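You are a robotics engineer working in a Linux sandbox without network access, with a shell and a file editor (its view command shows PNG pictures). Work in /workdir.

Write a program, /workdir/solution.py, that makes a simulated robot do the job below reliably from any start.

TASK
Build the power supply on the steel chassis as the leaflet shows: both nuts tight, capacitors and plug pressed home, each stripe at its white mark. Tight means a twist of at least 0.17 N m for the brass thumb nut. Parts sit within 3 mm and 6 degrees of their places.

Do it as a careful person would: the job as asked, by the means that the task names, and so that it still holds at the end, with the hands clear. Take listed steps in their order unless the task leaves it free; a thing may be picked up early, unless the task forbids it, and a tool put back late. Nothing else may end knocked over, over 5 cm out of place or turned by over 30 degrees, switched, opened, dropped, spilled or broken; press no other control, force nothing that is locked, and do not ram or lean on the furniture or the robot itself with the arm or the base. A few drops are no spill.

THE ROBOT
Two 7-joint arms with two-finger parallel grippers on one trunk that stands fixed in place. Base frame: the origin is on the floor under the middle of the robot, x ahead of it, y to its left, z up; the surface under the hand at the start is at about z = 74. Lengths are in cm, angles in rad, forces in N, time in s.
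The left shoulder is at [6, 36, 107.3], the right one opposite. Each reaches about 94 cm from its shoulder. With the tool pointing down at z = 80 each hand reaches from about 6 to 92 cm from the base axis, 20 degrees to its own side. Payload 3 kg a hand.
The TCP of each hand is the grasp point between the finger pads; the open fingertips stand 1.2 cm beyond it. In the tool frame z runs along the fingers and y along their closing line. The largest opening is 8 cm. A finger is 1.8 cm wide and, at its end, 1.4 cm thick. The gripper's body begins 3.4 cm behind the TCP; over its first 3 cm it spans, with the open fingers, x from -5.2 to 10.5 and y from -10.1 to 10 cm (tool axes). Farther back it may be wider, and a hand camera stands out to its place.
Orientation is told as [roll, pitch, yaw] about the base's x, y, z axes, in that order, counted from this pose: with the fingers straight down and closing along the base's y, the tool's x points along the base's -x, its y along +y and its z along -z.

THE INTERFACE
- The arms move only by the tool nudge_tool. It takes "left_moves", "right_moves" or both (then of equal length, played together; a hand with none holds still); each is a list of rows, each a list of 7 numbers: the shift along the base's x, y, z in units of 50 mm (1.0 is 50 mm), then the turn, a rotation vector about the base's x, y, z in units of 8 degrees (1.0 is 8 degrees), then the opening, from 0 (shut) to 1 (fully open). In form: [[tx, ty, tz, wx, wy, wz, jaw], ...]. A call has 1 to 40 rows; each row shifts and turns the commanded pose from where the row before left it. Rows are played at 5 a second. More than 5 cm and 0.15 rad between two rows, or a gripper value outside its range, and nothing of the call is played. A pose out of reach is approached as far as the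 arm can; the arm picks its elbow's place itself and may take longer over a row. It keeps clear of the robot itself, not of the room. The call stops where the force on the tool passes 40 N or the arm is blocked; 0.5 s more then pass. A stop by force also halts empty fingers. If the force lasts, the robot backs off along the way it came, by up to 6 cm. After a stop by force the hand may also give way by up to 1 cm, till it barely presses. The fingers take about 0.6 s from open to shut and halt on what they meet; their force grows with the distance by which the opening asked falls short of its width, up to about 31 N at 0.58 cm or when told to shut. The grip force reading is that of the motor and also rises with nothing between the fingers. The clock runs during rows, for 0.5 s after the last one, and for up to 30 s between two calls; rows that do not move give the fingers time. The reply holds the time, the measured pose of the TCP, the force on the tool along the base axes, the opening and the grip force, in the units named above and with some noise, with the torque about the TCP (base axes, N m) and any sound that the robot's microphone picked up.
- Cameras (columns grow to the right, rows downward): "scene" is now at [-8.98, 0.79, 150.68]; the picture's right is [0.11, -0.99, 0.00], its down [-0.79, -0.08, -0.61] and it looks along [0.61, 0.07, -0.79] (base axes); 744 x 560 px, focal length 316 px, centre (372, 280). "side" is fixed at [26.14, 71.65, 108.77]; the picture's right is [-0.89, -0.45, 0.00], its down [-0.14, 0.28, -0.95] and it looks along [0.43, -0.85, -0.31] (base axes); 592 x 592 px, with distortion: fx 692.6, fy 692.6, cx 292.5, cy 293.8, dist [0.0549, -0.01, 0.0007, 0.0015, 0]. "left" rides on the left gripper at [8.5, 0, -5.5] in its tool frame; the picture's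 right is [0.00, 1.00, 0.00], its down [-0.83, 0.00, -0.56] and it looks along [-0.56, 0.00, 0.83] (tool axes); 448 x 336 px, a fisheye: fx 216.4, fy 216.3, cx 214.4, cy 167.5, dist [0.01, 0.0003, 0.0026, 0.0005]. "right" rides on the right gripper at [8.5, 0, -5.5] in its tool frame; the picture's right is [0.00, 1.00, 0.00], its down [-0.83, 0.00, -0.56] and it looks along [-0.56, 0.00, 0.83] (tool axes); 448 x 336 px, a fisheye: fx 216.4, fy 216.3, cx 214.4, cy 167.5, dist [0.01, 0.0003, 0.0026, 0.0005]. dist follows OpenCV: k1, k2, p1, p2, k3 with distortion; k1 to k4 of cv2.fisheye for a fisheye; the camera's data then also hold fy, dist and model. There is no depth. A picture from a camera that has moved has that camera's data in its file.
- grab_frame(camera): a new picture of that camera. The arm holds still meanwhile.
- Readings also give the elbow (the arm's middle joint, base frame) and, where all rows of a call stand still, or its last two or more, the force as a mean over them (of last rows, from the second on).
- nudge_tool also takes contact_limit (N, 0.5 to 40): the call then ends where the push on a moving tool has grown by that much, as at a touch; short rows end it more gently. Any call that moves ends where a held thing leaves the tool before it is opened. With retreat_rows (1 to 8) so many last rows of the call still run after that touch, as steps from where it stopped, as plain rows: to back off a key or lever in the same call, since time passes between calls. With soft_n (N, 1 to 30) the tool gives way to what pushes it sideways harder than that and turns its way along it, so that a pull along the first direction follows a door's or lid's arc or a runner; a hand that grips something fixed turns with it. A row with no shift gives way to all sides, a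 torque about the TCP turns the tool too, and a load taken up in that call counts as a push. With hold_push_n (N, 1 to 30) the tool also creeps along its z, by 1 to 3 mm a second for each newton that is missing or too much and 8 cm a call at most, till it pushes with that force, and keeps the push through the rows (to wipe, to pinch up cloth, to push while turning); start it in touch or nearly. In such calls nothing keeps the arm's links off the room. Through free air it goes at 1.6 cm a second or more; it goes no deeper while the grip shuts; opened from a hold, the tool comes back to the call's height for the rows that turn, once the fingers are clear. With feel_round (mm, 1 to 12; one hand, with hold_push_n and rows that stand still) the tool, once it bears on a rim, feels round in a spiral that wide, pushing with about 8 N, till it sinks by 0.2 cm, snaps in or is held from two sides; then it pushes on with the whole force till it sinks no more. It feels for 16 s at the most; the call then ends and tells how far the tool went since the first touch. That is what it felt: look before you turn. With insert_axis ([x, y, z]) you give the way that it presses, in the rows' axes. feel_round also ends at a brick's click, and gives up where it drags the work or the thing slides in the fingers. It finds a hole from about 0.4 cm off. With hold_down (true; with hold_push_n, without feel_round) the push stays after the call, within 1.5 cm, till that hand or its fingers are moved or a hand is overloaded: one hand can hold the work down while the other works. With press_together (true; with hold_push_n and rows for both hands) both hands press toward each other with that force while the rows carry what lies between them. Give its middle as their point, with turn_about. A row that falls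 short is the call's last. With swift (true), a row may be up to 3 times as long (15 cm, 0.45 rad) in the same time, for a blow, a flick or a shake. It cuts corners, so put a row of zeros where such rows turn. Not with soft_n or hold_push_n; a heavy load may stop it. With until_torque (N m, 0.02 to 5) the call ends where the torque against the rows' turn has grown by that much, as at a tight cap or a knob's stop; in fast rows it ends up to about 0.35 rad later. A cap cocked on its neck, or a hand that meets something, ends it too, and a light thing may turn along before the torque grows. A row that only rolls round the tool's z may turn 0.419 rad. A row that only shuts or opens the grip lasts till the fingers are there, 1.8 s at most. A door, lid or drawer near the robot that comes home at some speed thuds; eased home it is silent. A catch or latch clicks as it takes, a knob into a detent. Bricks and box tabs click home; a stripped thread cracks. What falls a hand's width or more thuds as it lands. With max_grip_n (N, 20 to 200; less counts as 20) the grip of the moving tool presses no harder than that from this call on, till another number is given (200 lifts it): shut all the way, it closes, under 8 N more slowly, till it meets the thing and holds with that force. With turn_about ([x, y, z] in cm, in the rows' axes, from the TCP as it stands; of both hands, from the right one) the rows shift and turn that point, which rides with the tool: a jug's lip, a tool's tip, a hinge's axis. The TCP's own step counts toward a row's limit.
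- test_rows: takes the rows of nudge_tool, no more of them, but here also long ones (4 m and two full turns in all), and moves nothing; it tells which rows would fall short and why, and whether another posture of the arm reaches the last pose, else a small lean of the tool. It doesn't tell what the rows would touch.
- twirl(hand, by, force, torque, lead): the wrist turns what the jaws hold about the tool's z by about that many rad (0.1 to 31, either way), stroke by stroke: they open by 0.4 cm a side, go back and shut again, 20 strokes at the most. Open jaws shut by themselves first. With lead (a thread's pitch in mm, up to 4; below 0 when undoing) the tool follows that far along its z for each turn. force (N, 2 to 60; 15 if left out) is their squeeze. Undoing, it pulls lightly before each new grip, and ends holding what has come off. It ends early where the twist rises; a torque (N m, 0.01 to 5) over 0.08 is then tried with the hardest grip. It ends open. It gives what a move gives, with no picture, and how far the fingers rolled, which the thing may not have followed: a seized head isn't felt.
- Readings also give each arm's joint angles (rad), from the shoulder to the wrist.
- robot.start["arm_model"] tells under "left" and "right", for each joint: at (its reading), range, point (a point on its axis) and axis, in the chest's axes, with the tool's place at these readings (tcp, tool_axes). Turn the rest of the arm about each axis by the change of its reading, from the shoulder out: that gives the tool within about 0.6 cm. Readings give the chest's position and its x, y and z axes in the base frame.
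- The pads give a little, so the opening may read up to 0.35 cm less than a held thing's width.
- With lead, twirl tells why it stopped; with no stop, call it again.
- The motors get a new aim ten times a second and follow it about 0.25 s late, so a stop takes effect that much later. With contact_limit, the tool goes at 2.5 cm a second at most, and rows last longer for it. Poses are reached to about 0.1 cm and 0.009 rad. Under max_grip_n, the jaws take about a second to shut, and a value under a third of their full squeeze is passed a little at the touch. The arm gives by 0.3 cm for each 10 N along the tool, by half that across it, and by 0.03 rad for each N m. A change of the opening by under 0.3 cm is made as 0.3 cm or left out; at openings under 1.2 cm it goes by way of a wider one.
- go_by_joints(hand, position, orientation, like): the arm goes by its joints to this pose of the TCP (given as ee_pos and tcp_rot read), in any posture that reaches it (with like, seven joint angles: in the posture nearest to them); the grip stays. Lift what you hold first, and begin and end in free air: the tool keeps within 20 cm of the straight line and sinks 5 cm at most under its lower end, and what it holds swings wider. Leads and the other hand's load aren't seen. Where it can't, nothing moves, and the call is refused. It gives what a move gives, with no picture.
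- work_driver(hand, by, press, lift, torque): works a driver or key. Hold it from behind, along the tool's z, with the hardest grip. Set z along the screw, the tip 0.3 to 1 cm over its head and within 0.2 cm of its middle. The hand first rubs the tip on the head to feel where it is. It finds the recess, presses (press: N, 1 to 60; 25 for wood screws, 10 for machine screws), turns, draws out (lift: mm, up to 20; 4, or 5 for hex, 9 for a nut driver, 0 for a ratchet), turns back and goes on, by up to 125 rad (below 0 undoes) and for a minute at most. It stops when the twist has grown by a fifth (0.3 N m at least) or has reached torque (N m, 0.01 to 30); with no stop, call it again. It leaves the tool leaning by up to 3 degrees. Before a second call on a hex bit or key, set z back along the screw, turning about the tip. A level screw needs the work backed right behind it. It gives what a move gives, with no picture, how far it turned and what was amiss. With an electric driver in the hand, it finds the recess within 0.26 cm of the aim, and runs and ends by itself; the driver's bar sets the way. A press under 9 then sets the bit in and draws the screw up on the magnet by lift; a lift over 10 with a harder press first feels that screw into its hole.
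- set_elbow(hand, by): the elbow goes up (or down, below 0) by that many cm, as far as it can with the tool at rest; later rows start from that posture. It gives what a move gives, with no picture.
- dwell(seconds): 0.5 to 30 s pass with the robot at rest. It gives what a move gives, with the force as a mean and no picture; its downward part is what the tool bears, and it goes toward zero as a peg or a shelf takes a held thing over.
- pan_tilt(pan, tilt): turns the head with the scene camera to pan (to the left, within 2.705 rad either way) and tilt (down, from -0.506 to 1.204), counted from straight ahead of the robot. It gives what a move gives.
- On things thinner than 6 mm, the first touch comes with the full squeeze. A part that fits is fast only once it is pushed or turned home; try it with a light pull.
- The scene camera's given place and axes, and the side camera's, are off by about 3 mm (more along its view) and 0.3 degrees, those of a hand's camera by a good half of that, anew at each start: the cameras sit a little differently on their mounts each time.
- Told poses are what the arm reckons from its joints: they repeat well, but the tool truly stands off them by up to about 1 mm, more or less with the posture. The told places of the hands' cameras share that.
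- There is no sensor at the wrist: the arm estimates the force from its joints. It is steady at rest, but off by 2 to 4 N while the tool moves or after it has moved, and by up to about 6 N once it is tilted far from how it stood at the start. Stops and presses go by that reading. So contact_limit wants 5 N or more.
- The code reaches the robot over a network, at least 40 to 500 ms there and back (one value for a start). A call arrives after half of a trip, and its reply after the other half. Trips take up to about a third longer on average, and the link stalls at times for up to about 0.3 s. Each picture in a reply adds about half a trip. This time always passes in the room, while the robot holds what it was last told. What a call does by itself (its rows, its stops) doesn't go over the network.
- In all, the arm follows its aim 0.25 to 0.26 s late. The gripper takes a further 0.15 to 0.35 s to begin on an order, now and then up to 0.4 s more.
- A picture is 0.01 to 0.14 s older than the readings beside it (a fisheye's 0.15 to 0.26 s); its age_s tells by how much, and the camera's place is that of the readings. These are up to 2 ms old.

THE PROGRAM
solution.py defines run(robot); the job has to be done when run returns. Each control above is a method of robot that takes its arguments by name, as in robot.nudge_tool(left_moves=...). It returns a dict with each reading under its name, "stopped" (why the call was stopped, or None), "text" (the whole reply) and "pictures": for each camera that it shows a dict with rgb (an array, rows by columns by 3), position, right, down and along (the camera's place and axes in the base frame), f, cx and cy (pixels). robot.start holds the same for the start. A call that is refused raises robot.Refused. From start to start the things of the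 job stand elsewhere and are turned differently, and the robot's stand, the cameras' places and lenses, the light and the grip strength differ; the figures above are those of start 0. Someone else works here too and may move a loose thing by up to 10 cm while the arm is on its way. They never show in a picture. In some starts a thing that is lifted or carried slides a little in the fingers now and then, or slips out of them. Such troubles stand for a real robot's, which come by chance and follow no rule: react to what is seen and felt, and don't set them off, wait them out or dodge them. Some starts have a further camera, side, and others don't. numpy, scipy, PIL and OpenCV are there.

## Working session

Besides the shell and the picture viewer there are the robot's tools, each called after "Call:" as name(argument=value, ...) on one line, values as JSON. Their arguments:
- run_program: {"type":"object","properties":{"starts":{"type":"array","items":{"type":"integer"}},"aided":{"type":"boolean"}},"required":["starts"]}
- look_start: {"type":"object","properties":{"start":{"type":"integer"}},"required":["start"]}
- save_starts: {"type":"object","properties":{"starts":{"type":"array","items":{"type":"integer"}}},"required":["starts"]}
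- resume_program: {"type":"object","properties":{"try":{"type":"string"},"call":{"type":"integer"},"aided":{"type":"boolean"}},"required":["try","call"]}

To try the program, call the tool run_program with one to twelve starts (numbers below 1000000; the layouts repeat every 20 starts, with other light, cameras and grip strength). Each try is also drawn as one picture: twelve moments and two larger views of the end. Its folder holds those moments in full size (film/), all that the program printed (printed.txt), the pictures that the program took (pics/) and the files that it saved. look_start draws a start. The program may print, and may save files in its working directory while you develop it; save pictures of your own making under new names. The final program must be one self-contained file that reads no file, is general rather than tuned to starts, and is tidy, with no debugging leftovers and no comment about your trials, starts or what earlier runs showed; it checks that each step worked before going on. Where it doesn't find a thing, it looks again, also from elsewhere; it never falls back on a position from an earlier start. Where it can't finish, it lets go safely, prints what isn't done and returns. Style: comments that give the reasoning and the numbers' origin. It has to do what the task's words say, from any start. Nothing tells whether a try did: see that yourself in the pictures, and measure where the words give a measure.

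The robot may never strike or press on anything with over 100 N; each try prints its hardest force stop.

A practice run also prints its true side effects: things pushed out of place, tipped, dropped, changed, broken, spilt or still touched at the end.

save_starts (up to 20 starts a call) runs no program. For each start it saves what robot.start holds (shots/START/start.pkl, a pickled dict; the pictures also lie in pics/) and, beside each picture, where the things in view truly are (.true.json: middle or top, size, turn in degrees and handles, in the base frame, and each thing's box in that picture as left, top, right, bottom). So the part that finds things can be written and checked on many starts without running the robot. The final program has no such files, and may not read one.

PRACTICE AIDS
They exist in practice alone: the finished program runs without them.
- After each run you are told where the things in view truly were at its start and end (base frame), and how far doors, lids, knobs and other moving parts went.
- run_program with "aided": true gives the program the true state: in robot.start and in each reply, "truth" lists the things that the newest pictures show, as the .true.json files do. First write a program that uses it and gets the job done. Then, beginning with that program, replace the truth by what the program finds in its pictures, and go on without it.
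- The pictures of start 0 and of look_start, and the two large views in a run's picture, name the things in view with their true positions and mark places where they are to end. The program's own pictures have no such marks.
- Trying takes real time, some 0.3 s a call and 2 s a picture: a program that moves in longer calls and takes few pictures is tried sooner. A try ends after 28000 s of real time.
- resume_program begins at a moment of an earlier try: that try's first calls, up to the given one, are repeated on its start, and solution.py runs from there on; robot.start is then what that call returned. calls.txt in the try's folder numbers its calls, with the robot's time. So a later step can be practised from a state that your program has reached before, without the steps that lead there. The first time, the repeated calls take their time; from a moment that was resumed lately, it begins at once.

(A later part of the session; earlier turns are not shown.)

Call:
run_program(starts=[60,62,63,84,68,31,35,37,38,79], aided=true)

```text
start 60: the program ran to its end; ended at 1563 s after 837 calls; force stops 0; side effects: none; picture: runs/023_start60/film.png
truly, at the start (base frame, cm): steel chassis middle [62.3, 5.0, 77.1], turned -90.0 degrees; rubber disc middle [48.7, 24.7, 76.3], turned 93.0 degrees; rubber disc middle [55.7, 25.1, 76.3], turned 93.0 degrees; steel disc middle [62.7, 25.5, 76.3], turned 93.0 degrees; ring transformer middle [46.1, 9.7, 75.5], turned 179.0 degrees; finned heat sink middle [46.8, -9.2, 75.0], turned -24.0 degrees; square rectifier middle [72.7, 6.7, 74.9], turned -143.0 degrees; brass thumb nut middle [53.7, -10.7, 75.2], turned -25.0 degrees; brass thumb nut middle [48.7, -20.5, 75.2], turned 108.0 degrees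; blue capacitor middle [69.6, -27.3, 75.5], turned -69.0 degrees; blue capacitor middle [55.4, -24.2, 75.5], turned -167.0 degrees; orange terminal plug middle [61.2, -12.2, 75.9], turned 92.0 degrees; peg board middle [55.7, 25.1, 75.3], turned -87.0 degrees; capacitor block middle [67.0, -12.0, 74.7], turned -88.0 degrees; blue banana plug middle [65.7, -35.6, 74.6], turned 90.0 degrees; brown mailer right inner wall middle [57.5, 47.1, 74.1], turned to 0.0 degrees (shut 90.0, open 0.0)
truly, at the end (base frame, cm): steel chassis middle [62.1, 5.1, 77.1], turned -91.0 degrees; rubber disc middle [62.2, 12.5, 79.0], turned 93.0 degrees; rubber disc middle [62.2, 12.4, 75.7], turned 77.0 degrees; steel disc middle [62.2, 12.5, 79.3], turned 78.0 degrees; ring transformer middle [62.2, 12.4, 77.4], turned -168.0 degrees; finned heat sink middle [62.1, 4.4, 76.6], turned -90.0 degrees; square rectifier middle [62.2, 4.4, 76.8], turned 90.0 degrees; brass thumb nut middle [62.1, 4.5, 77.9], turned -32.0 degrees; brass thumb nut middle [62.2, 12.5, 80.7], turned 109.0 degrees; blue capacitor middle [61.6, -2.9, 78.2], turned 89.0 degrees; blue capacitor middle [65.6, -3.0, 78.2], turned 89.0 degrees; orange terminal plug middle [57.8, -2.9, 77.0], turned 89.0 degrees; brown mailer right front ear middle [48.1, 56.4, 74.1], turned to -0.0 degrees (shut 90.0, open 0.0); brown mailer front wall middle [48.0, 68.0, 74.1], turned to -0.0 degrees (shut 90.0, open 0.0); red banana lead middle [53.5, -50.2, 74.3]; brown mailer left front ear middle [48.1, 79.7, 74.1], turned to -0.0 degrees (shut 90.0, open 0.0)
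truly, parts that move: brown mailer right inner wall turns from 90 (shut) to 0 (open) degrees: 0 at the start, 0 to 0 on the way, 0 at the end; brown mailer right front ear turns from 90 (shut) to 0 (open) degrees: -0 at the start, -0 to -0 on the way, -0 at the end; brown mailer front wall turns from 90 (shut) to 0 (open) degrees: -0 at the start, -0 to -0 on the way, -0 at the end; brown mailer left front ear turns from 90 (shut) to 0 (open) degrees: -0 at the start, -0 to -0 on the way, -0 at the end; brown mailer right wall top turns from 90 (shut) to 0 (open) degrees: 0 at the start, 0 to 0 on the way, 0 at the end; brown mailer right outer wall turns from 90 (shut) to 0 (open) degrees: -0 at the start, -0 to -0 on the way, -0 at the end

start 62: the program ran to its end; ended at 1066 s after 591 calls; force stops 0; side effects: none; picture: runs/023_start62/film.png
truly, at the start (base frame, cm): steel chassis middle [52.3, 5.0, 77.1], turned -90.0 degrees; rubber disc middle [41.3, 30.8, 76.3], turned 74.0 degrees; rubber disc middle [48.0, 28.9, 76.3], turned 74.0 degrees; steel disc middle [54.7, 27.0, 76.3], turned 74.0 degrees; ring transformer middle [37.7, 12.0, 75.5], turned 76.0 degrees; finned heat sink middle [41.8, -22.8, 75.0], turned 13.0 degrees; square rectifier middle [41.4, -2.8, 74.9], turned -133.0 degrees; brass thumb nut middle [40.4, -13.3, 75.2], turned -164.0 degrees; brass thumb nut middle [30.5, -15.8, 75.2], turned 19.0 degrees; blue capacitor middle [62.0, -22.3, 75.5], turned -30.0 degrees; blue capacitor middle [52.1, -24.7, 75.5], turned 123.0 degrees; orange terminal plug middle [39.6, -8.4, 74.7], turned -179.0 degrees; capacitor block middle [54.3, -15.5, 74.7], turned -90.0 degrees; blue banana plug middle [55.7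, -35.6, 74.6], turned 90.0 degrees; peg board middle [48.0, 28.9, 75.3], turned -106.0 degrees; blue banana plug middle [55.7, -40.8, 74.6], turned 90.0 degrees
truly, at the end (base frame, cm): steel chassis middle [52.3, 5.0, 77.1], turned -90.0 degrees; rubber disc middle [41.3, 30.8, 76.3], turned 74.0 degrees; rubber disc middle [48.0, 28.9, 76.3], turned 74.0 degrees; steel disc middle [54.7, 27.0, 76.3], turned 74.0 degrees; ring transformer middle [37.7, 12.0, 75.5], turned 76.0 degrees; finned heat sink middle [41.8, -22.8, 75.0], turned 13.0 degrees; square rectifier middle [41.4, -2.8, 74.9], turned -133.0 degrees; brass thumb nut middle [40.4, -13.3, 75.2], turned -164.0 degrees; brass thumb nut middle [30.5, -15.8, 75.2], turned 19.0 degrees; blue capacitor middle [62.0, -22.3, 75.5], turned -30.0 degrees; blue capacitor middle [52.1, -24.7, 75.5], turned 123.0 degrees; orange terminal plug middle [39.6, -8.4, 74.7], turned -179.0 degrees; brown mailer right front ear middle [38.1, 56.4, 74.1], turned to -0.0 degrees (shut 90.0, open 0.0); brown mailer front wall middle [38.0, 68.0, 74.1], turned to -0.0 degrees (shut 90.0, open 0.0); red banana lead middle [43.5, -50.2, 74.3]; brown mailer right outer wall middle [47.5, 55.0, 74.1], turned to -0.0 degrees (shut 90.0, open 0.0)
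truly, parts that move: brown mailer right front ear turns from 90 (shut) to 0 (open) degrees: -0 at the start, -0 to -0 on the way, -0 at the end; brown mailer front wall turns from 90 (shut) to 0 (open) degrees: -0 at the start, -0 to -0 on the way, -0 at the end; brown mailer right outer wall turns from 90 (shut) to 0 (open) degrees: -0 at the start, -0 to -0 on the way, -0 at the end; brown mailer right inner wall turns from 90 (shut) to 0 (open) degrees: 0 at the start, 0 to 0 on the way, 0 at the end; brown mailer right wall top turns from 90 (shut) to 0 (open) degrees: 0 at the start, 0 to 0 on the way, 0 at the end; brown mailer right lid wing turns from 90 (shut) to 0 (open) degrees: 0 at the start, 0 to 0 on the way, 0 at the end; brown mailer right back ear turns from 90 (shut) to 0 (open) degrees: 0 at the start, 0 to 0 on the way, 0 at the end

start 63: the program ran to its end; ended at 1605 s after 820 calls; force stops 0; side effects: none; picture: runs/023_start63/film.png
truly, at the start (base frame, cm): steel chassis middle [47.3, 5.0, 77.1], turned -90.0 degrees; rubber disc middle [41.5, 25.4, 76.3], turned 116.0 degrees; rubber disc middle [47.8, 28.5, 76.3], turned 116.0 degrees; steel disc middle [54.0, 31.6, 76.3], turned 116.0 degrees; ring transformer middle [29.6, 21.0, 75.5], turned 1.0 degrees; finned heat sink middle [32.7, -2.7, 75.0], turned 160.0 degrees; square rectifier middle [59.1, 15.5, 74.9], turned -75.0 degrees; brass thumb nut middle [36.9, -13.3, 75.2], turned -169.0 degrees; brass thumb nut middle [31.1, -11.4, 75.2], turned 117.0 degrees; blue capacitor middle [57.5, -12.9, 77.2], turned 83.0 degrees; blue capacitor middle [52.2, -22.0, 75.5], turned 139.0 degrees; orange terminal plug middle [39.3, -24.6, 74.7], turned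 152.0 degrees; capacitor block middle [51.6, -12.2, 74.7], turned -97.0 degrees; peg board middle [47.8, 28.5, 75.3], turned -64.0 degrees; leaflet middle [74.6, 8.4, 87.3], turned -90.0 degrees; blue banana plug middle [50.7, -35.6, 74.6], turned 90.0 degrees
truly, at the end (base frame, cm): steel chassis middle [46.7, 5.4, 77.1], turned -91.0 degrees; rubber disc middle [46.8, 12.9, 75.7], turned 70.0 degrees; rubber disc middle [46.8, 12.8, 79.0], turned 71.0 degrees; steel disc middle [46.8, 12.8, 79.3], turned 85.0 degrees; ring transformer middle [46.8, 12.8, 77.4], turned -15.0 degrees; finned heat sink middle [46.8, 4.8, 76.6], turned 89.0 degrees; square rectifier middle [46.7, 4.7, 76.8], turned 179.0 degrees; brass thumb nut middle [46.7, 4.8, 77.9], turned -171.0 degrees; brass thumb nut middle [46.8, 12.8, 80.7], turned 129.0 degrees; blue capacitor middle [46.1, -2.6, 78.2], turned 89.0 degrees; blue capacitor middle [50.1, -2.7, 78.2], turned 89.0 degrees; orange terminal plug middle [42.3, -2.6, 77.0], turned 89.0 degrees; brown mailer front wall middle [33.0, 68.0, 74.1], turned to -0.0 degrees (shut 90.0, open 0.0); red banana lead middle [38.5, -50.2, 74.3]; brown mailer right outer wall middle [42.5, 55.0, 74.1], turned to -0.0 degrees (shut 90.0, open 0.0); brown mailer middle [42.5, 68.0, 74.1], turned -90.0 degrees
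truly, parts that move: brown mailer right front ear turns from 90 (shut) to 0 (open) degrees: -0 at the start, -0 to -0 on the way, -0 at the end; brown mailer front wall turns from 90 (shut) to 0 (open) degrees: -0 at the start, -0 to -0 on the way, -0 at the end; brown mailer right outer wall turns from 90 (shut) to 0 (open) degrees: -0 at the start, -0 to -0 on the way, -0 at the end; brown mailer right inner wall turns from 90 (shut) to 0 (open) degrees: 0 at the start, 0 to 0 on the way, 0 at the end; brown mailer right wall top turns from 90 (shut) to 0 (open) degrees: 0 at the start, 0 to 0 on the way, 0 at the end; brown mailer right back ear turns from 90 (shut) to 0 (open) degrees: 0 at the start, 0 to 0 on the way, 0 at the end

start 84: the program ran to its end; ended at 1691 s after 845 calls; force stops 0; side effects: none; picture: runs/023_start84/film.png
truly, at the start (base frame, cm): steel chassis middle [50.1, -1.3, 77.1], turned 80.0 degrees; rubber disc middle [41.3, 27.6, 76.3], turned 73.0 degrees; rubber disc middle [48.0, 25.6, 76.3], turned 73.0 degrees; steel disc middle [54.7, 23.5, 76.3], turned 73.0 degrees; ring transformer middle [32.6, 12.2, 75.5], turned -43.0 degrees; finned heat sink middle [36.7, 0.2, 75.0], turned -98.0 degrees; square rectifier middle [32.9, 22.2, 74.9], turned 12.0 degrees; brass thumb nut middle [36.2, -7.4, 75.2], turned 108.0 degrees; brass thumb nut middle [29.6, -20.4, 75.2], turned -23.0 degrees; blue capacitor middle [56.2, -19.7, 77.2], turned 92.0 degrees; blue capacitor middle [56.7, -29.0, 75.5], turned 123.0 degrees; orange terminal plug middle [38.3, -15.1, 74.7], turned 107.0 degrees; peg board middle [48.0, 25.6, 75.3], turned -107.0 degrees; brown mailer right inner wall middle [42.5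, 42.1, 74.1], turned to 0.0 degrees (shut 90.0, open 0.0); capacitor block middle [50.2, -19.9, 74.7], turned -88.0 degrees; brown mailer right wall top middle [42.5, 46.0, 74.1], turned to 0.0 degrees (shut 90.0, open 0.0)
truly, at the end (base frame, cm): steel chassis middle [50.0, -1.4, 77.1], turned 80.0 degrees; rubber disc middle [48.8, -8.7, 79.0], turned 34.0 degrees; rubber disc middle [48.8, -8.7, 75.7], turned 48.0 degrees; steel disc middle [48.8, -8.7, 79.3], turned 48.0 degrees; ring transformer middle [48.8, -8.7, 77.4], turned -68.0 degrees; finned heat sink middle [50.2, -0.8, 76.6], turned -100.0 degrees; square rectifier middle [50.2, -0.8, 76.8], turned -10.0 degrees; brass thumb nut middle [50.2, -0.8, 77.9], turned 66.0 degrees; brass thumb nut middle [48.7, -8.7, 80.7], turned -28.0 degrees; blue capacitor middle [52.0, 6.4, 78.2], turned -100.0 degrees; blue capacitor middle [48.0, 7.1, 78.2], turned -100.0 degrees; orange terminal plug middle [55.7, 5.7, 77.0], turned -100.0 degrees; brown mailer front wall middle [33.0, 63.0, 74.1], turned to -0.0 degrees (shut 90.0, open 0.0); red banana lead middle [38.5, -55.2, 74.3]; brown mailer right front ear middle [33.1, 51.4, 74.1], turned to -0.0 degrees (shut 90.0, open 0.0); brown mailer middle [42.5, 63.0, 74.1], turned -90.0 degrees
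truly, parts that move: brown mailer right inner wall turns from 90 (shut) to 0 (open) degrees: 0 at the start, 0 to 0 on the way, 0 at the end; brown mailer right wall top turns from 90 (shut) to 0 (open) degrees: 0 at the start, 0 to 0 on the way, 0 at the end; brown mailer front wall turns from 90 (shut) to 0 (open) degrees: -0 at the start, -0 to -0 on the way, -0 at the end; brown mailer right front ear turns from 90 (shut) to 0 (open) degrees: -0 at the start, -0 to -0 on the way, -0 at the end; brown mailer left front ear turns from 90 (shut) to 0 (open) degrees: -0 at the start, -0 to -0 on the way, -0 at the end; brown mailer right outer wall turns from 90 (shut) to 0 (open) degrees: -0 at the start, -0 to -0 on the way, -0 at the end

start 68: the program ran to its end; ended at 1457 s after 734 calls; force stops 0; side effects: none; picture: runs/023_start68/film.png
truly, at the start (base frame, cm): steel chassis middle [45.0, 8.6, 77.1], turned 86.0 degrees; rubber disc middle [40.1, 26.3, 76.3], turned 103.0 degrees; rubber disc middle [46.9, 27.9, 76.3], turned 103.0 degrees; steel disc middle [53.7, 29.5, 76.3], turned 103.0 degrees; ring transformer middle [31.0, 1.5, 75.5], turned -177.0 degrees; finned heat sink middle [31.3, 17.3, 75.0], turned 80.0 degrees; square rectifier middle [55.9, 1.4, 74.9], turned -177.0 degrees; brass thumb nut middle [31.7, -10.6, 75.2], turned 126.0 degrees; brass thumb nut middle [39.7, -8.7, 75.2], turned -153.0 degrees; blue capacitor middle [51.5, -18.5, 77.2], turned 99.0 degrees; blue capacitor middle [45.5, -19.5, 77.2], turned 99.0 degrees; orange terminal plug middle [51.5, -6.5, 74.7], turned 91.0 degrees; peg board middle [46.9, 27.9, 75.3], turned -77.0 degrees; brown mailer right inner wall middle [42.5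, 47.1, 74.1], turned to 0.0 degrees (shut 90.0, open 0.0); leaflet middle [73.3, 5.6, 87.3], turned -89.0 degrees; brown mailer right wall top middle [42.5, 51.0, 74.1], turned to 0.0 degrees (shut 90.0, open 0.0)
truly, at the end (base frame, cm): steel chassis middle [45.0, 8.5, 77.1], turned 86.0 degrees; rubber disc middle [44.6, 1.1, 75.7], turned 54.0 degrees; rubber disc middle [44.5, 1.1, 79.0], turned 54.0 degrees; steel disc middle [44.5, 1.1, 79.3], turned 69.0 degrees; ring transformer middle [44.5, 1.0, 77.4], turned -152.0 degrees; finned heat sink middle [45.1, 9.1, 76.6], turned 85.0 degrees; square rectifier middle [45.1, 9.0, 76.8], turned -94.0 degrees; brass thumb nut middle [44.5, 1.1, 80.7], turned 89.0 degrees; brass thumb nut middle [45.1, 9.1, 77.9], turned -179.0 degrees; blue capacitor middle [46.2, 16.4, 78.2], turned -94.0 degrees; blue capacitor middle [42.2, 16.7, 78.2], turned -94.0 degrees; orange terminal plug middle [49.9, 16.1, 77.0], turned -94.0 degrees; brown mailer right front ear middle [33.1, 56.4, 74.1], turned to -0.0 degrees (shut 90.0, open 0.0); brown mailer front wall middle [33.0, 68.0, 74.1], turned to -0.0 degrees (shut 90.0, open 0.0); red banana lead middle [38.5, -50.2, 74.3]; brown mailer right outer wall middle [42.5, 55.0, 74.1], turned to -0.0 degrees (shut 90.0, open 0.0)
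truly, parts that move: brown mailer right inner wall turns from 90 (shut) to 0 (open) degrees: 0 at the start, 0 to 0 on the way, 0 at the end; brown mailer right wall top turns from 90 (shut) to 0 (open) degrees: 0 at the start, 0 to 0 on the way, 0 at the end; brown mailer right front ear turns from 90 (shut) to 0 (open) degrees: -0 at the start, -0 to -0 on the way, -0 at the end; brown mailer front wall turns from 90 (shut) to 0 (open) degrees: -0 at the start, -0 to -0 on the way, -0 at the end; brown mailer right outer wall turns from 90 (shut) to 0 (open) degrees: -0 at the start, -0 to -0 on the way, -0 at the end; brown mailer right back ear turns from 90 (shut) to 0 (open) degrees: 0 at the start, 0 to 0 on the way, 0 at the end

start 31: the program ran to its end; ended at 4467 s after 1928 calls; force stops 0; side effects: psu cap0 on the floor; picture: runs/023_start31/film.png
truly, at the start (base frame, cm): steel chassis middle [57.3, 5.0, 77.1], turned -90.0 degrees; rubber disc middle [44.4, 31.6, 76.3], turned 63.0 degrees; rubber disc middle [50.6, 28.4, 76.3], turned 63.0 degrees; steel disc middle [56.8, 25.2, 76.3], turned 63.0 degrees; ring transformer middle [69.6, 7.3, 75.5], turned -84.0 degrees; finned heat sink middle [44.3, -24.9, 75.0], turned 3.0 degrees; square rectifier middle [41.6, -6.7, 74.9], turned -12.0 degrees; brass thumb nut middle [41.7, 0.8, 75.2], turned -26.0 degrees; brass thumb nut middle [38.1, -14.8, 75.2], turned 97.0 degrees; blue capacitor middle [67.2, -22.9, 75.5], turned 121.0 degrees; blue capacitor middle [60.0, -22.9, 75.5], turned 65.0 degrees; orange terminal plug middle [47.6, -18.8, 74.7], turned -152.0 degrees; peg board middle [50.6, 28.4, 75.3], turned -117.0 degrees; blue banana plug middle [60.7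, -35.6, 74.6], turned 90.0 degrees; capacitor block middle [59.3, -15.5, 74.7], turned -90.0 degrees; brown mailer right inner wall middle [52.6, 47.1, 74.1], turned to 0.0 degrees (shut 90.0, open 0.0)
truly, at the end (base frame, cm): steel chassis middle [57.1, 5.0, 77.1], turned -90.0 degrees; rubber disc middle [57.0, 12.4, 79.0], turned 49.0 degrees; rubber disc middle [57.0, 12.4, 75.7], turned 48.0 degrees; steel disc middle [57.0, 12.5, 79.3], turned 48.0 degrees; ring transformer middle [57.1, 12.4, 77.4], turned -114.0 degrees; finned heat sink middle [57.1, 4.4, 76.6], turned 90.0 degrees; square rectifier middle [57.1, 4.4, 76.8], turned 0.0 degrees; brass thumb nut middle [57.1, 4.4, 77.9], turned -74.0 degrees; brass thumb nut middle [57.1, 12.4, 80.7], turned 115.0 degrees; blue capacitor middle [67.0, -47.3, 1.5], turned -151.0 degrees; blue capacitor middle [59.3, -15.5, 77.2], turned -105.0 degrees; orange terminal plug middle [53.5, -15.7, 75.9], turned 91.0 degrees; brown mailer right front ear middle [43.1, 56.4, 74.1], turned to -0.0 degrees (shut 90.0, open 0.0); brown mailer front wall middle [43.0, 68.0, 74.1], turned to -0.0 degrees (shut 90.0, open 0.0); red banana lead middle [48.5, -50.2, 74.3]; brown mailer right outer wall middle [52.6, 55.0, 74.1], turned to -0.0 degrees (shut 90.0, open 0.0)
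truly, parts that move: brown mailer right inner wall turns from 90 (shut) to 0 (open) degrees: 0 at the start, 0 to 0 on the way, 0 at the end; brown mailer right front ear turns from 90 (shut) to 0 (open) degrees: -0 at the start, -0 to -0 on the way, -0 at the end; brown mailer front wall turns from 90 (shut) to 0 (open) degrees: -0 at the start, -0 to -0 on the way, -0 at the end; brown mailer right outer wall turns from 90 (shut) to 0 (open) degrees: -0 at the start, -0 to -0 on the way, -0 at the end; brown mailer right wall top turns from 90 (shut) to 0 (open) degrees: 0 at the start, 0 to 0 on the way, 0 at the end; brown mailer right back ear turns from 90 (shut) to 0 (open) degrees: 0 at the start, 0 to 0 on the way, 0 at the end

start 35: the program ran to its end; ended at 1799 s after 813 calls; force stops 0; side effects: none; picture: runs/023_start35/film.png
truly, at the start (base frame, cm): steel chassis middle [54.9, 11.9, 77.1], turned 63.0 degrees; rubber disc middle [43.5, 30.4, 76.3], turned 90.0 degrees; rubber disc middle [50.5, 30.5, 76.3], turned 90.0 degrees; steel disc middle [57.5, 30.5, 76.3], turned 90.0 degrees; ring transformer middle [38.0, 20.4, 75.5], turned 53.0 degrees; finned heat sink middle [37.7, 41.6, 75.0], turned 37.0 degrees; square rectifier middle [34.6, 9.4, 74.9], turned -43.0 degrees; brass thumb nut middle [40.2, 3.4, 75.2], turned -126.0 degrees; brass thumb nut middle [39.8, -7.6, 75.2], turned 122.0 degrees; blue capacitor middle [61.8, -19.4, 75.5], turned -141.0 degrees; blue capacitor middle [51.0, -21.6, 75.5], turned -68.0 degrees; orange terminal plug middle [36.4, -18.0, 74.7], turned -179.0 degrees; peg board middle [50.5, 30.5, 75.3], turned -90.0 degrees; capacitor block middle [54.3, -10.5, 74.7],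 turned -90.0 degrees; leaflet middle [77.4, 12.6, 87.3], turned -90.0 degrees; blue banana plug middle [55.7, -30.6, 74.6], turned 90.0 degrees
truly, at the end (base frame, cm): steel chassis middle [54.2, 12.4, 77.1], turned 63.0 degrees; rubber disc middle [50.9, 5.8, 79.0], turned 63.0 degrees; rubber disc middle [50.9, 5.8, 75.7], turned 62.0 degrees; steel disc middle [50.9, 5.9, 79.3], turned 63.0 degrees; ring transformer middle [50.9, 5.8, 77.4], turned 57.0 degrees; finned heat sink middle [54.5, 13.0, 76.6], turned -117.0 degrees; square rectifier middle [54.5, 12.9, 76.8], turned -27.0 degrees; brass thumb nut middle [54.5, 13.0, 77.9], turned -130.0 degrees; brass thumb nut middle [50.8, 5.8, 80.7], turned 114.0 degrees; blue capacitor middle [58.3, 19.3, 78.2], turned -117.0 degrees; blue capacitor middle [54.8, 21.1, 78.2], turned -117.0 degrees; orange terminal plug middle [61.7, 17.6, 77.0], turned -117.0 degrees; brown mailer right front ear middle [38.1, 61.4, 74.1], turned to -0.0 degrees (shut 90.0, open 0.0); brown mailer front wall middle [38.0, 73.0, 74.1], turned to -0.0 degrees (shut 90.0, open 0.0); brown mailer right outer wall middle [47.5, 60.0, 74.1], turned to -0.0 degrees (shut 90.0, open 0.0); brown mailer right wall top middle [47.5, 56.0, 74.1], turned to 0.0 degrees (shut 90.0, open 0.0)
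truly, parts that move: brown mailer right front ear turns from 90 (shut) to 0 (open) degrees: -0 at the start, -0 to -0 on the way, -0 at the end; brown mailer front wall turns from 90 (shut) to 0 (open) degrees: -0 at the start, -0 to -0 on the way, -0 at the end; brown mailer right outer wall turns from 90 (shut) to 0 (open) degrees: -0 at the start, -0 to -0 on the way, -0 at the end; brown mailer right wall top turns from 90 (shut) to 0 (open) degrees: 0 at the start, 0 to 0 on the way, 0 at the end; brown mailer right inner wall turns from 90 (shut) to 0 (open) degrees: 0 at the start, 0 to 0 on the way, 0 at the end

start 37: the program ran to its end; ended at 5626 s after 2266 calls; force stops 0; side effects: psu cap1 on the floor; picture: runs/023_start37/film.png
truly, at the start (base frame, cm): steel chassis middle [47.3, -5.0, 77.1], turned -90.0 degrees; rubber disc middle [40.1, 22.5, 76.3], turned 75.0 degrees; rubber disc middle [46.8, 20.7, 76.3], turned 75.0 degrees; steel disc middle [53.6, 18.9, 76.3], turned 75.0 degrees; ring transformer middle [35.4, -2.4, 75.5], turned -104.0 degrees; finned heat sink middle [35.8, -12.3, 75.0], turned 72.0 degrees; square rectifier middle [29.3, 17.9, 74.9], turned 69.0 degrees; brass thumb nut middle [32.2, -19.0, 75.2], turned -14.0 degrees; brass thumb nut middle [37.9, -19.0, 75.2], turned -89.0 degrees; blue capacitor middle [53.8, -34.7, 75.5], turned -109.0 degrees; blue capacitor middle [46.2, -36.1, 75.5], turned -50.0 degrees; orange terminal plug middle [40.6, -33.7, 74.7], turned -125.0 degrees; peg board middle [46.8, 20.7, 75.3], turned -105.0 degrees; brown mailer right inner wall middle [42.5, 37.1, 74.1], turned to 0.0 degrees (shut 90.0, open 0.0); brown mailer right wall top middle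 [42.5, 41.0, 74.1], turned to 0.0 degrees (shut 90.0, open 0.0); capacitor block middle [49.3, -25.5, 74.7], turned -90.0 degrees
truly, at the end (base frame, cm): steel chassis middle [47.1, -4.9, 77.1], turned -89.0 degrees; rubber disc middle [46.9, 2.4, 79.0], turned 61.0 degrees; rubber disc middle [46.9, 2.4, 75.7], turned 61.0 degrees; steel disc middle [46.9, 2.4, 79.3], turned 60.0 degrees; ring transformer middle [47.0, 2.5, 77.4], turned -88.0 degrees; finned heat sink middle [47.1, -5.6, 76.6], turned 91.0 degrees; square rectifier middle [47.1, -5.5, 76.8], turned 1.0 degrees; brass thumb nut middle [46.9, 2.5, 80.7], turned 2.0 degrees; brass thumb nut middle [47.1, -5.5, 77.9], turned -107.0 degrees; blue capacitor middle [53.8, -34.7, 75.5], turned -109.0 degrees; blue capacitor middle [2.4, -45.4, 2.4], turned 130.0 degrees; orange terminal plug middle [43.5, -25.6, 75.9], turned 90.0 degrees; brown mailer front wall middle [33.0, 58.0, 74.1], turned to -0.0 degrees (shut 90.0, open 0.0); red banana lead middle [38.5, -60.2, 74.3]; brown mailer left front ear middle [33.1, 69.7, 74.1], turned to -0.0 degrees (shut 90.0, open 0.0); brown mailer middle [42.5, 58.0, 74.1], turned -90.0 degrees
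truly, parts that move: brown mailer right inner wall turns from 90 (shut) to 0 (open) degrees: 0 at the start, 0 to 0 on the way, 0 at the end; brown mailer right wall top turns from 90 (shut) to 0 (open) degrees: 0 at the start, 0 to 0 on the way, 0 at the end; brown mailer front wall turns from 90 (shut) to 0 (open) degrees: -0 at the start, -0 to -0 on the way, -0 at the end; brown mailer left front ear turns from 90 (shut) to 0 (open) degrees: -0 at the start, -0 to -0 on the way, -0 at the end; brown mailer right front ear turns from 90 (shut) to 0 (open) degrees: -0 at the start, -0 to -0 on the way, -0 at the end; brown mailer right outer wall turns from 90 (shut) to 0 (open) degrees: -0 at the start, -0 to -0 on the way, -0 at the end; brown mailer right back ear turns from 90 (shut) to 0 (open) degrees: 0 at the start, 0 to 0 on the way, 0 at the end; brown mailer right lid wing turns from 90 (shut) to 0 (open) degrees: 0 at the start, 0 to 0 on the way, 0 at the end

start 38: the program ran to its end; ended at 1494 s after 763 calls; force stops 0; side effects: none; picture: runs/023_start38/film.png
truly, at the start (base frame, cm): steel chassis middle [47.3, 5.0, 77.1], turned -90.0 degrees; rubber disc middle [39.1, 24.5, 76.3], turned 95.0 degrees; rubber disc middle [46.1, 25.1, 76.3], turned 95.0 degrees; steel disc middle [53.0, 25.6, 76.3], turned 95.0 degrees; ring transformer middle [35.7, 35.8, 75.5], turned -168.0 degrees; finned heat sink middle [34.5, -1.2, 75.0], turned 113.0 degrees; square rectifier middle [62.1, -22.4, 74.9], turned -62.0 degrees; brass thumb nut middle [36.6, -9.0, 75.2], turned -18.0 degrees; brass thumb nut middle [40.6, -26.0, 75.2], turned -6.0 degrees; blue capacitor middle [70.1, -20.8, 75.5], turned -134.0 degrees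; blue capacitor middle [53.6, -26.2, 75.5], turned -83.0 degrees; orange terminal plug middle [41.3, -17.5, 75.9], turned 90.0 degrees; peg board middle [46.1, 25.1, 75.3], turned -85.0 degrees; leaflet middle [70.9, 9.5, 87.3], turned -91.0 degrees; capacitor block middle [47.1, -17.5, 74.7], turned -90.0 degrees; blue banana plug middle [50.7, -35.6, 74.6], turned 90.0 degrees
truly, at the end (base frame, cm): steel chassis middle [46.8, 5.1, 77.1], turned -90.0 degrees; rubber disc middle [46.8, 12.5, 79.0], turned 80.0 degrees; rubber disc middle [46.7, 12.5, 75.7], turned 65.0 degrees; steel disc middle [46.8, 12.4, 79.3], turned 80.0 degrees; ring transformer middle [46.8, 12.5, 77.4], turned 177.0 degrees; finned heat sink middle [46.9, 4.5, 76.6], turned 90.0 degrees; square rectifier middle [46.9, 4.5, 76.8], turned 90.0 degrees; brass thumb nut middle [46.8, 4.5, 77.9], turned -33.0 degrees; brass thumb nut middle [46.8, 12.5, 80.7], turned 8.0 degrees; blue capacitor middle [50.4, -2.9, 78.2], turned 90.0 degrees; blue capacitor middle [46.5, -2.9, 78.2], turned 90.0 degrees; orange terminal plug middle [42.6, -2.9, 77.0], turned 90.0 degrees; brown mailer right front ear middle [33.1, 56.4, 74.1], turned to -0.0 degrees (shut 90.0, open 0.0); brown mailer front wall middle [33.0, 68.0, 74.1], turned to -0.0 degrees (shut 90.0, open 0.0); red banana lead middle [38.5, -50.2, 74.3]; brown mailer right outer wall middle [42.6, 55.0, 74.1], turned to -0.0 degrees (shut 90.0, open 0.0)
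truly, parts that move: brown mailer right front ear turns from 90 (shut) to 0 (open) degrees: -0 at the start, -0 to -0 on the way, -0 at the end; brown mailer front wall turns from 90 (shut) to 0 (open) degrees: -0 at the start, -0 to -0 on the way, -0 at the end; brown mailer right outer wall turns from 90 (shut) to 0 (open) degrees: -0 at the start, -0 to -0 on the way, -0 at the end; brown mailer right inner wall turns from 90 (shut) to 0 (open) degrees: 0 at the start, 0 to 0 on the way, 0 at the end; brown mailer right wall top turns from 90 (shut) to 0 (open) degrees: 0 at the start, 0 to 0 on the way, 0 at the end

start 79: the program ran to its end; ended at 1228 s after 723 calls; force stops 0; side effects: none; picture: runs/023_start79/film.png
truly, at the start (base frame, cm): steel chassis middle [51.9, 7.7, 77.1], turned 104.0 degrees; rubber disc middle [37.8, 26.0, 76.3], turned 92.0 degrees; rubber disc middle [44.8, 26.3, 76.3], turned 92.0 degrees; steel disc middle [51.8, 26.6, 76.3], turned 92.0 degrees; ring transformer middle [38.7, 36.0, 75.5], turned -125.0 degrees; finned heat sink middle [32.6, 13.9, 75.0], turned -54.0 degrees; square rectifier middle [34.8, -15.8, 74.9], turned 3.0 degrees; brass thumb nut middle [37.9, -6.5, 75.2], turned 104.0 degrees; brass thumb nut middle [31.7, -6.0, 75.2], turned -90.0 degrees; blue capacitor middle [65.6, -24.4, 75.5], turned 57.0 degrees; blue capacitor middle [57.8, -25.2, 75.5], turned 29.0 degrees; orange terminal plug middle [40.1, 2.1, 74.7], turned -13.0 degrees; peg board middle [44.8, 26.3, 75.3], turned -88.0 degrees; capacitor block middle [49.3, -15.5, 74.7], turned -90.0 degrees; leaflet middle [72.8, 5.8, 87.3], turned -92.0 degrees; brown mailer right inner wall middle [42.5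, 47.1, 74.1], turned to 0.0 degrees (shut 90.0, open 0.0)
truly, at the end (base frame, cm): steel chassis middle [52.2, 7.6, 77.1], turned 106.0 degrees; rubber disc middle [31.6, 4.0, 76.6], turned 118.0 degrees; rubber disc middle [54.2, 0.5, 75.7], turned 63.0 degrees; steel disc middle [53.5, 23.0, 75.1], turned 90.0 degrees; ring transformer middle [54.1, 0.5, 77.4], turned -169.0 degrees; finned heat sink middle [32.6, 13.9, 75.0], turned -54.0 degrees; square rectifier middle [34.8, -15.8, 74.9], turned 3.0 degrees; brass thumb nut middle [37.9, -6.5, 75.2], turned 104.0 degrees; brass thumb nut middle [31.7, -6.0, 75.2], turned -90.0 degrees; blue capacitor middle [65.6, -24.4, 75.5], turned 57.0 degrees; blue capacitor middle [57.8, -25.2, 75.5], turned 29.0 degrees; orange terminal plug middle [40.1, 2.1, 74.7], turned -13.0 degrees; brown mailer front wall middle [33.0, 68.0, 74.1], turned to -0.0 degrees (shut 90.0, open 0.0); red banana lead middle [38.5, -50.2, 74.3]; brown mailer right outer wall middle [42.5, 55.0, 74.1], turned to -0.0 degrees (shut 90.0, open 0.0); brown mailer middle [42.5, 68.0, 74.1], turned -90.0 degrees
truly, parts that move: brown mailer right inner wall turns from 90 (shut) to 0 (open) degrees: 0 at the start, 0 to 0 on the way, 0 at the end; brown mailer right front ear turns from 90 (shut) to 0 (open) degrees: -0 at the start, -0 to -0 on the way, -0 at the end; brown mailer front wall turns from 90 (shut) to 0 (open) degrees: -0 at the start, -0 to -0 on the way, -0 at the end; brown mailer right outer wall turns from 90 (shut) to 0 (open) degrees: -0 at the start, -0 to -0 on the way, -0 at the end; brown mailer right wall top turns from 90 (shut) to 0 (open) degrees: 0 at the start, 0 to 0 on the way, 0 at the end; brown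 mailer right back ear turns from 90 (shut) to 0 (open) degrees: 0 at the start, 0 to 0 on the way, 0 at the end; brown mailer right lid wing turns from 90 (shut) to 0 (open) degrees: 0 at the start, 0 to 0 on the way, 0 at the end
```

```bash
cd /workdir && for k in 60 62 63 84 68 31 35 37 38 79; do echo == $k; grep -n -E "SHOVE|Setback|Not fitted|SLID" runs/023_start$k/out.txt | cut -c1-110 | head -14; done
```

```text
== 60
174:Setback: the capacitor is not where it was.
== 62
31:Setback: the thumb nut was not found.
37:Setback: the thumb nut was not found.
43:Setback: the thumb nut was not found.
49:Setback: the thumb nut was not found.
55:Setback: the thumb nut was not found.
61:Setback: the thumb nut was not found.
67:Setback: the thumb nut was not found.
73:Setback: the thumb nut was not found.
74:Not fitted: rubber disc, transformer, rubber disc, steel disc, heat sink, rectifier, thumb nut, thumb nut, 
== 63
69:#214 SLID steel  [47.29 12.33 6.82] err[-.01 -.07 .02] 0.63 0.15 [.00 .00 .29 .00 .00 .00]
70:#217 SLID steel  [47.29 12.34 6.78] err[-.01 -.06 -.02] 0.61 0.20 [.00 .00 .02 -.00 .01 .00]
148:Setback: the plug slipped out.
219:Setback: the capacitor slipped out.
== 84
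119:Setback: the nut is not tight yet.
== 68
== 31
82:Setback: the heat sink slipped out.
139:Setback: the nut is not tight yet.
194:#658 SLID capaci [41.94 -8.26 1.98] err[-.06 .04 -.02] y85 t89 0.58 0.17 [.01 .00 .21 .00 .01 -.00]
195:#661 SLID capaci [41.94 -8.28 2.01] err[-.06 .02 .01] y92 t90 0.57 0.17
226:Setback: the capacitor slipped out.
236:Setback: the capacitor was not found.
243:Setback: the capacitor was not found.
250:Setback: the capacitor was not found.
257:Setback: the capacitor was not found.
264:Setback: the capacitor was not found.
271:Setback: the capacitor was not found.
278:Setback: the capacitor was not found.
285:Setback: the capacitor was not found.
292:Setback: the capacitor was not found.
== 35
147:#492 SLID plug [48.70 -10.43 3.33] err[.10 .07 -.07] y90 0.83 0.74 [.11 .00 .21 .00 .13 .00]
149:#498 SLID plug [48.68 -10.39 3.15] err[.18 .11 -.05] y91 0.84 0.76 [.11 .00 .21 .00 .13 .00]
== 37
167:Setback: the hand met something on its way.
191:Setback: the hand met something on its way.
257:Setback: the capacitor slipped out.
320:Setback: the capacitor was not found.
376:Setback: the capacitor was not found.
431:Setback: the capacitor was not found.
482:Setback: the capacitor was not found.
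540:Setback: the capacitor was not found.
599:Setback: the capacitor was not found.
655:Setback: the capacitor was not found.
713:Setback: the capacitor was not found.
769:Setback: the capacitor was not found.
820:Setback: the capacitor was not found.
878:Setback: the capacitor was not found.
== 38
== 79
57:#171 SLID rubber [53.76 .56 6.62] err[.16 -.54 -.88] t90 0.15 -0.04 [-.00 .00 .51 -.00 .05 -.00]
58:Setback: the rubber disc has turned in the fingers.
66:Setback: the rubber disc was not found.
73:Setback: the rubber disc was not found.
80:Setback: the rubber disc was not found.
87:Setback: the rubber disc was not found.
94:Setback: the rubber disc was not found.
101:Setback: the rubber disc was not found.
108:Setback: the rubber disc was not found.
109:Not fitted: rubber disc, steel disc, heat sink, rectifier, thumb nut, thumb nut, capacitor, capacitor, plu
```

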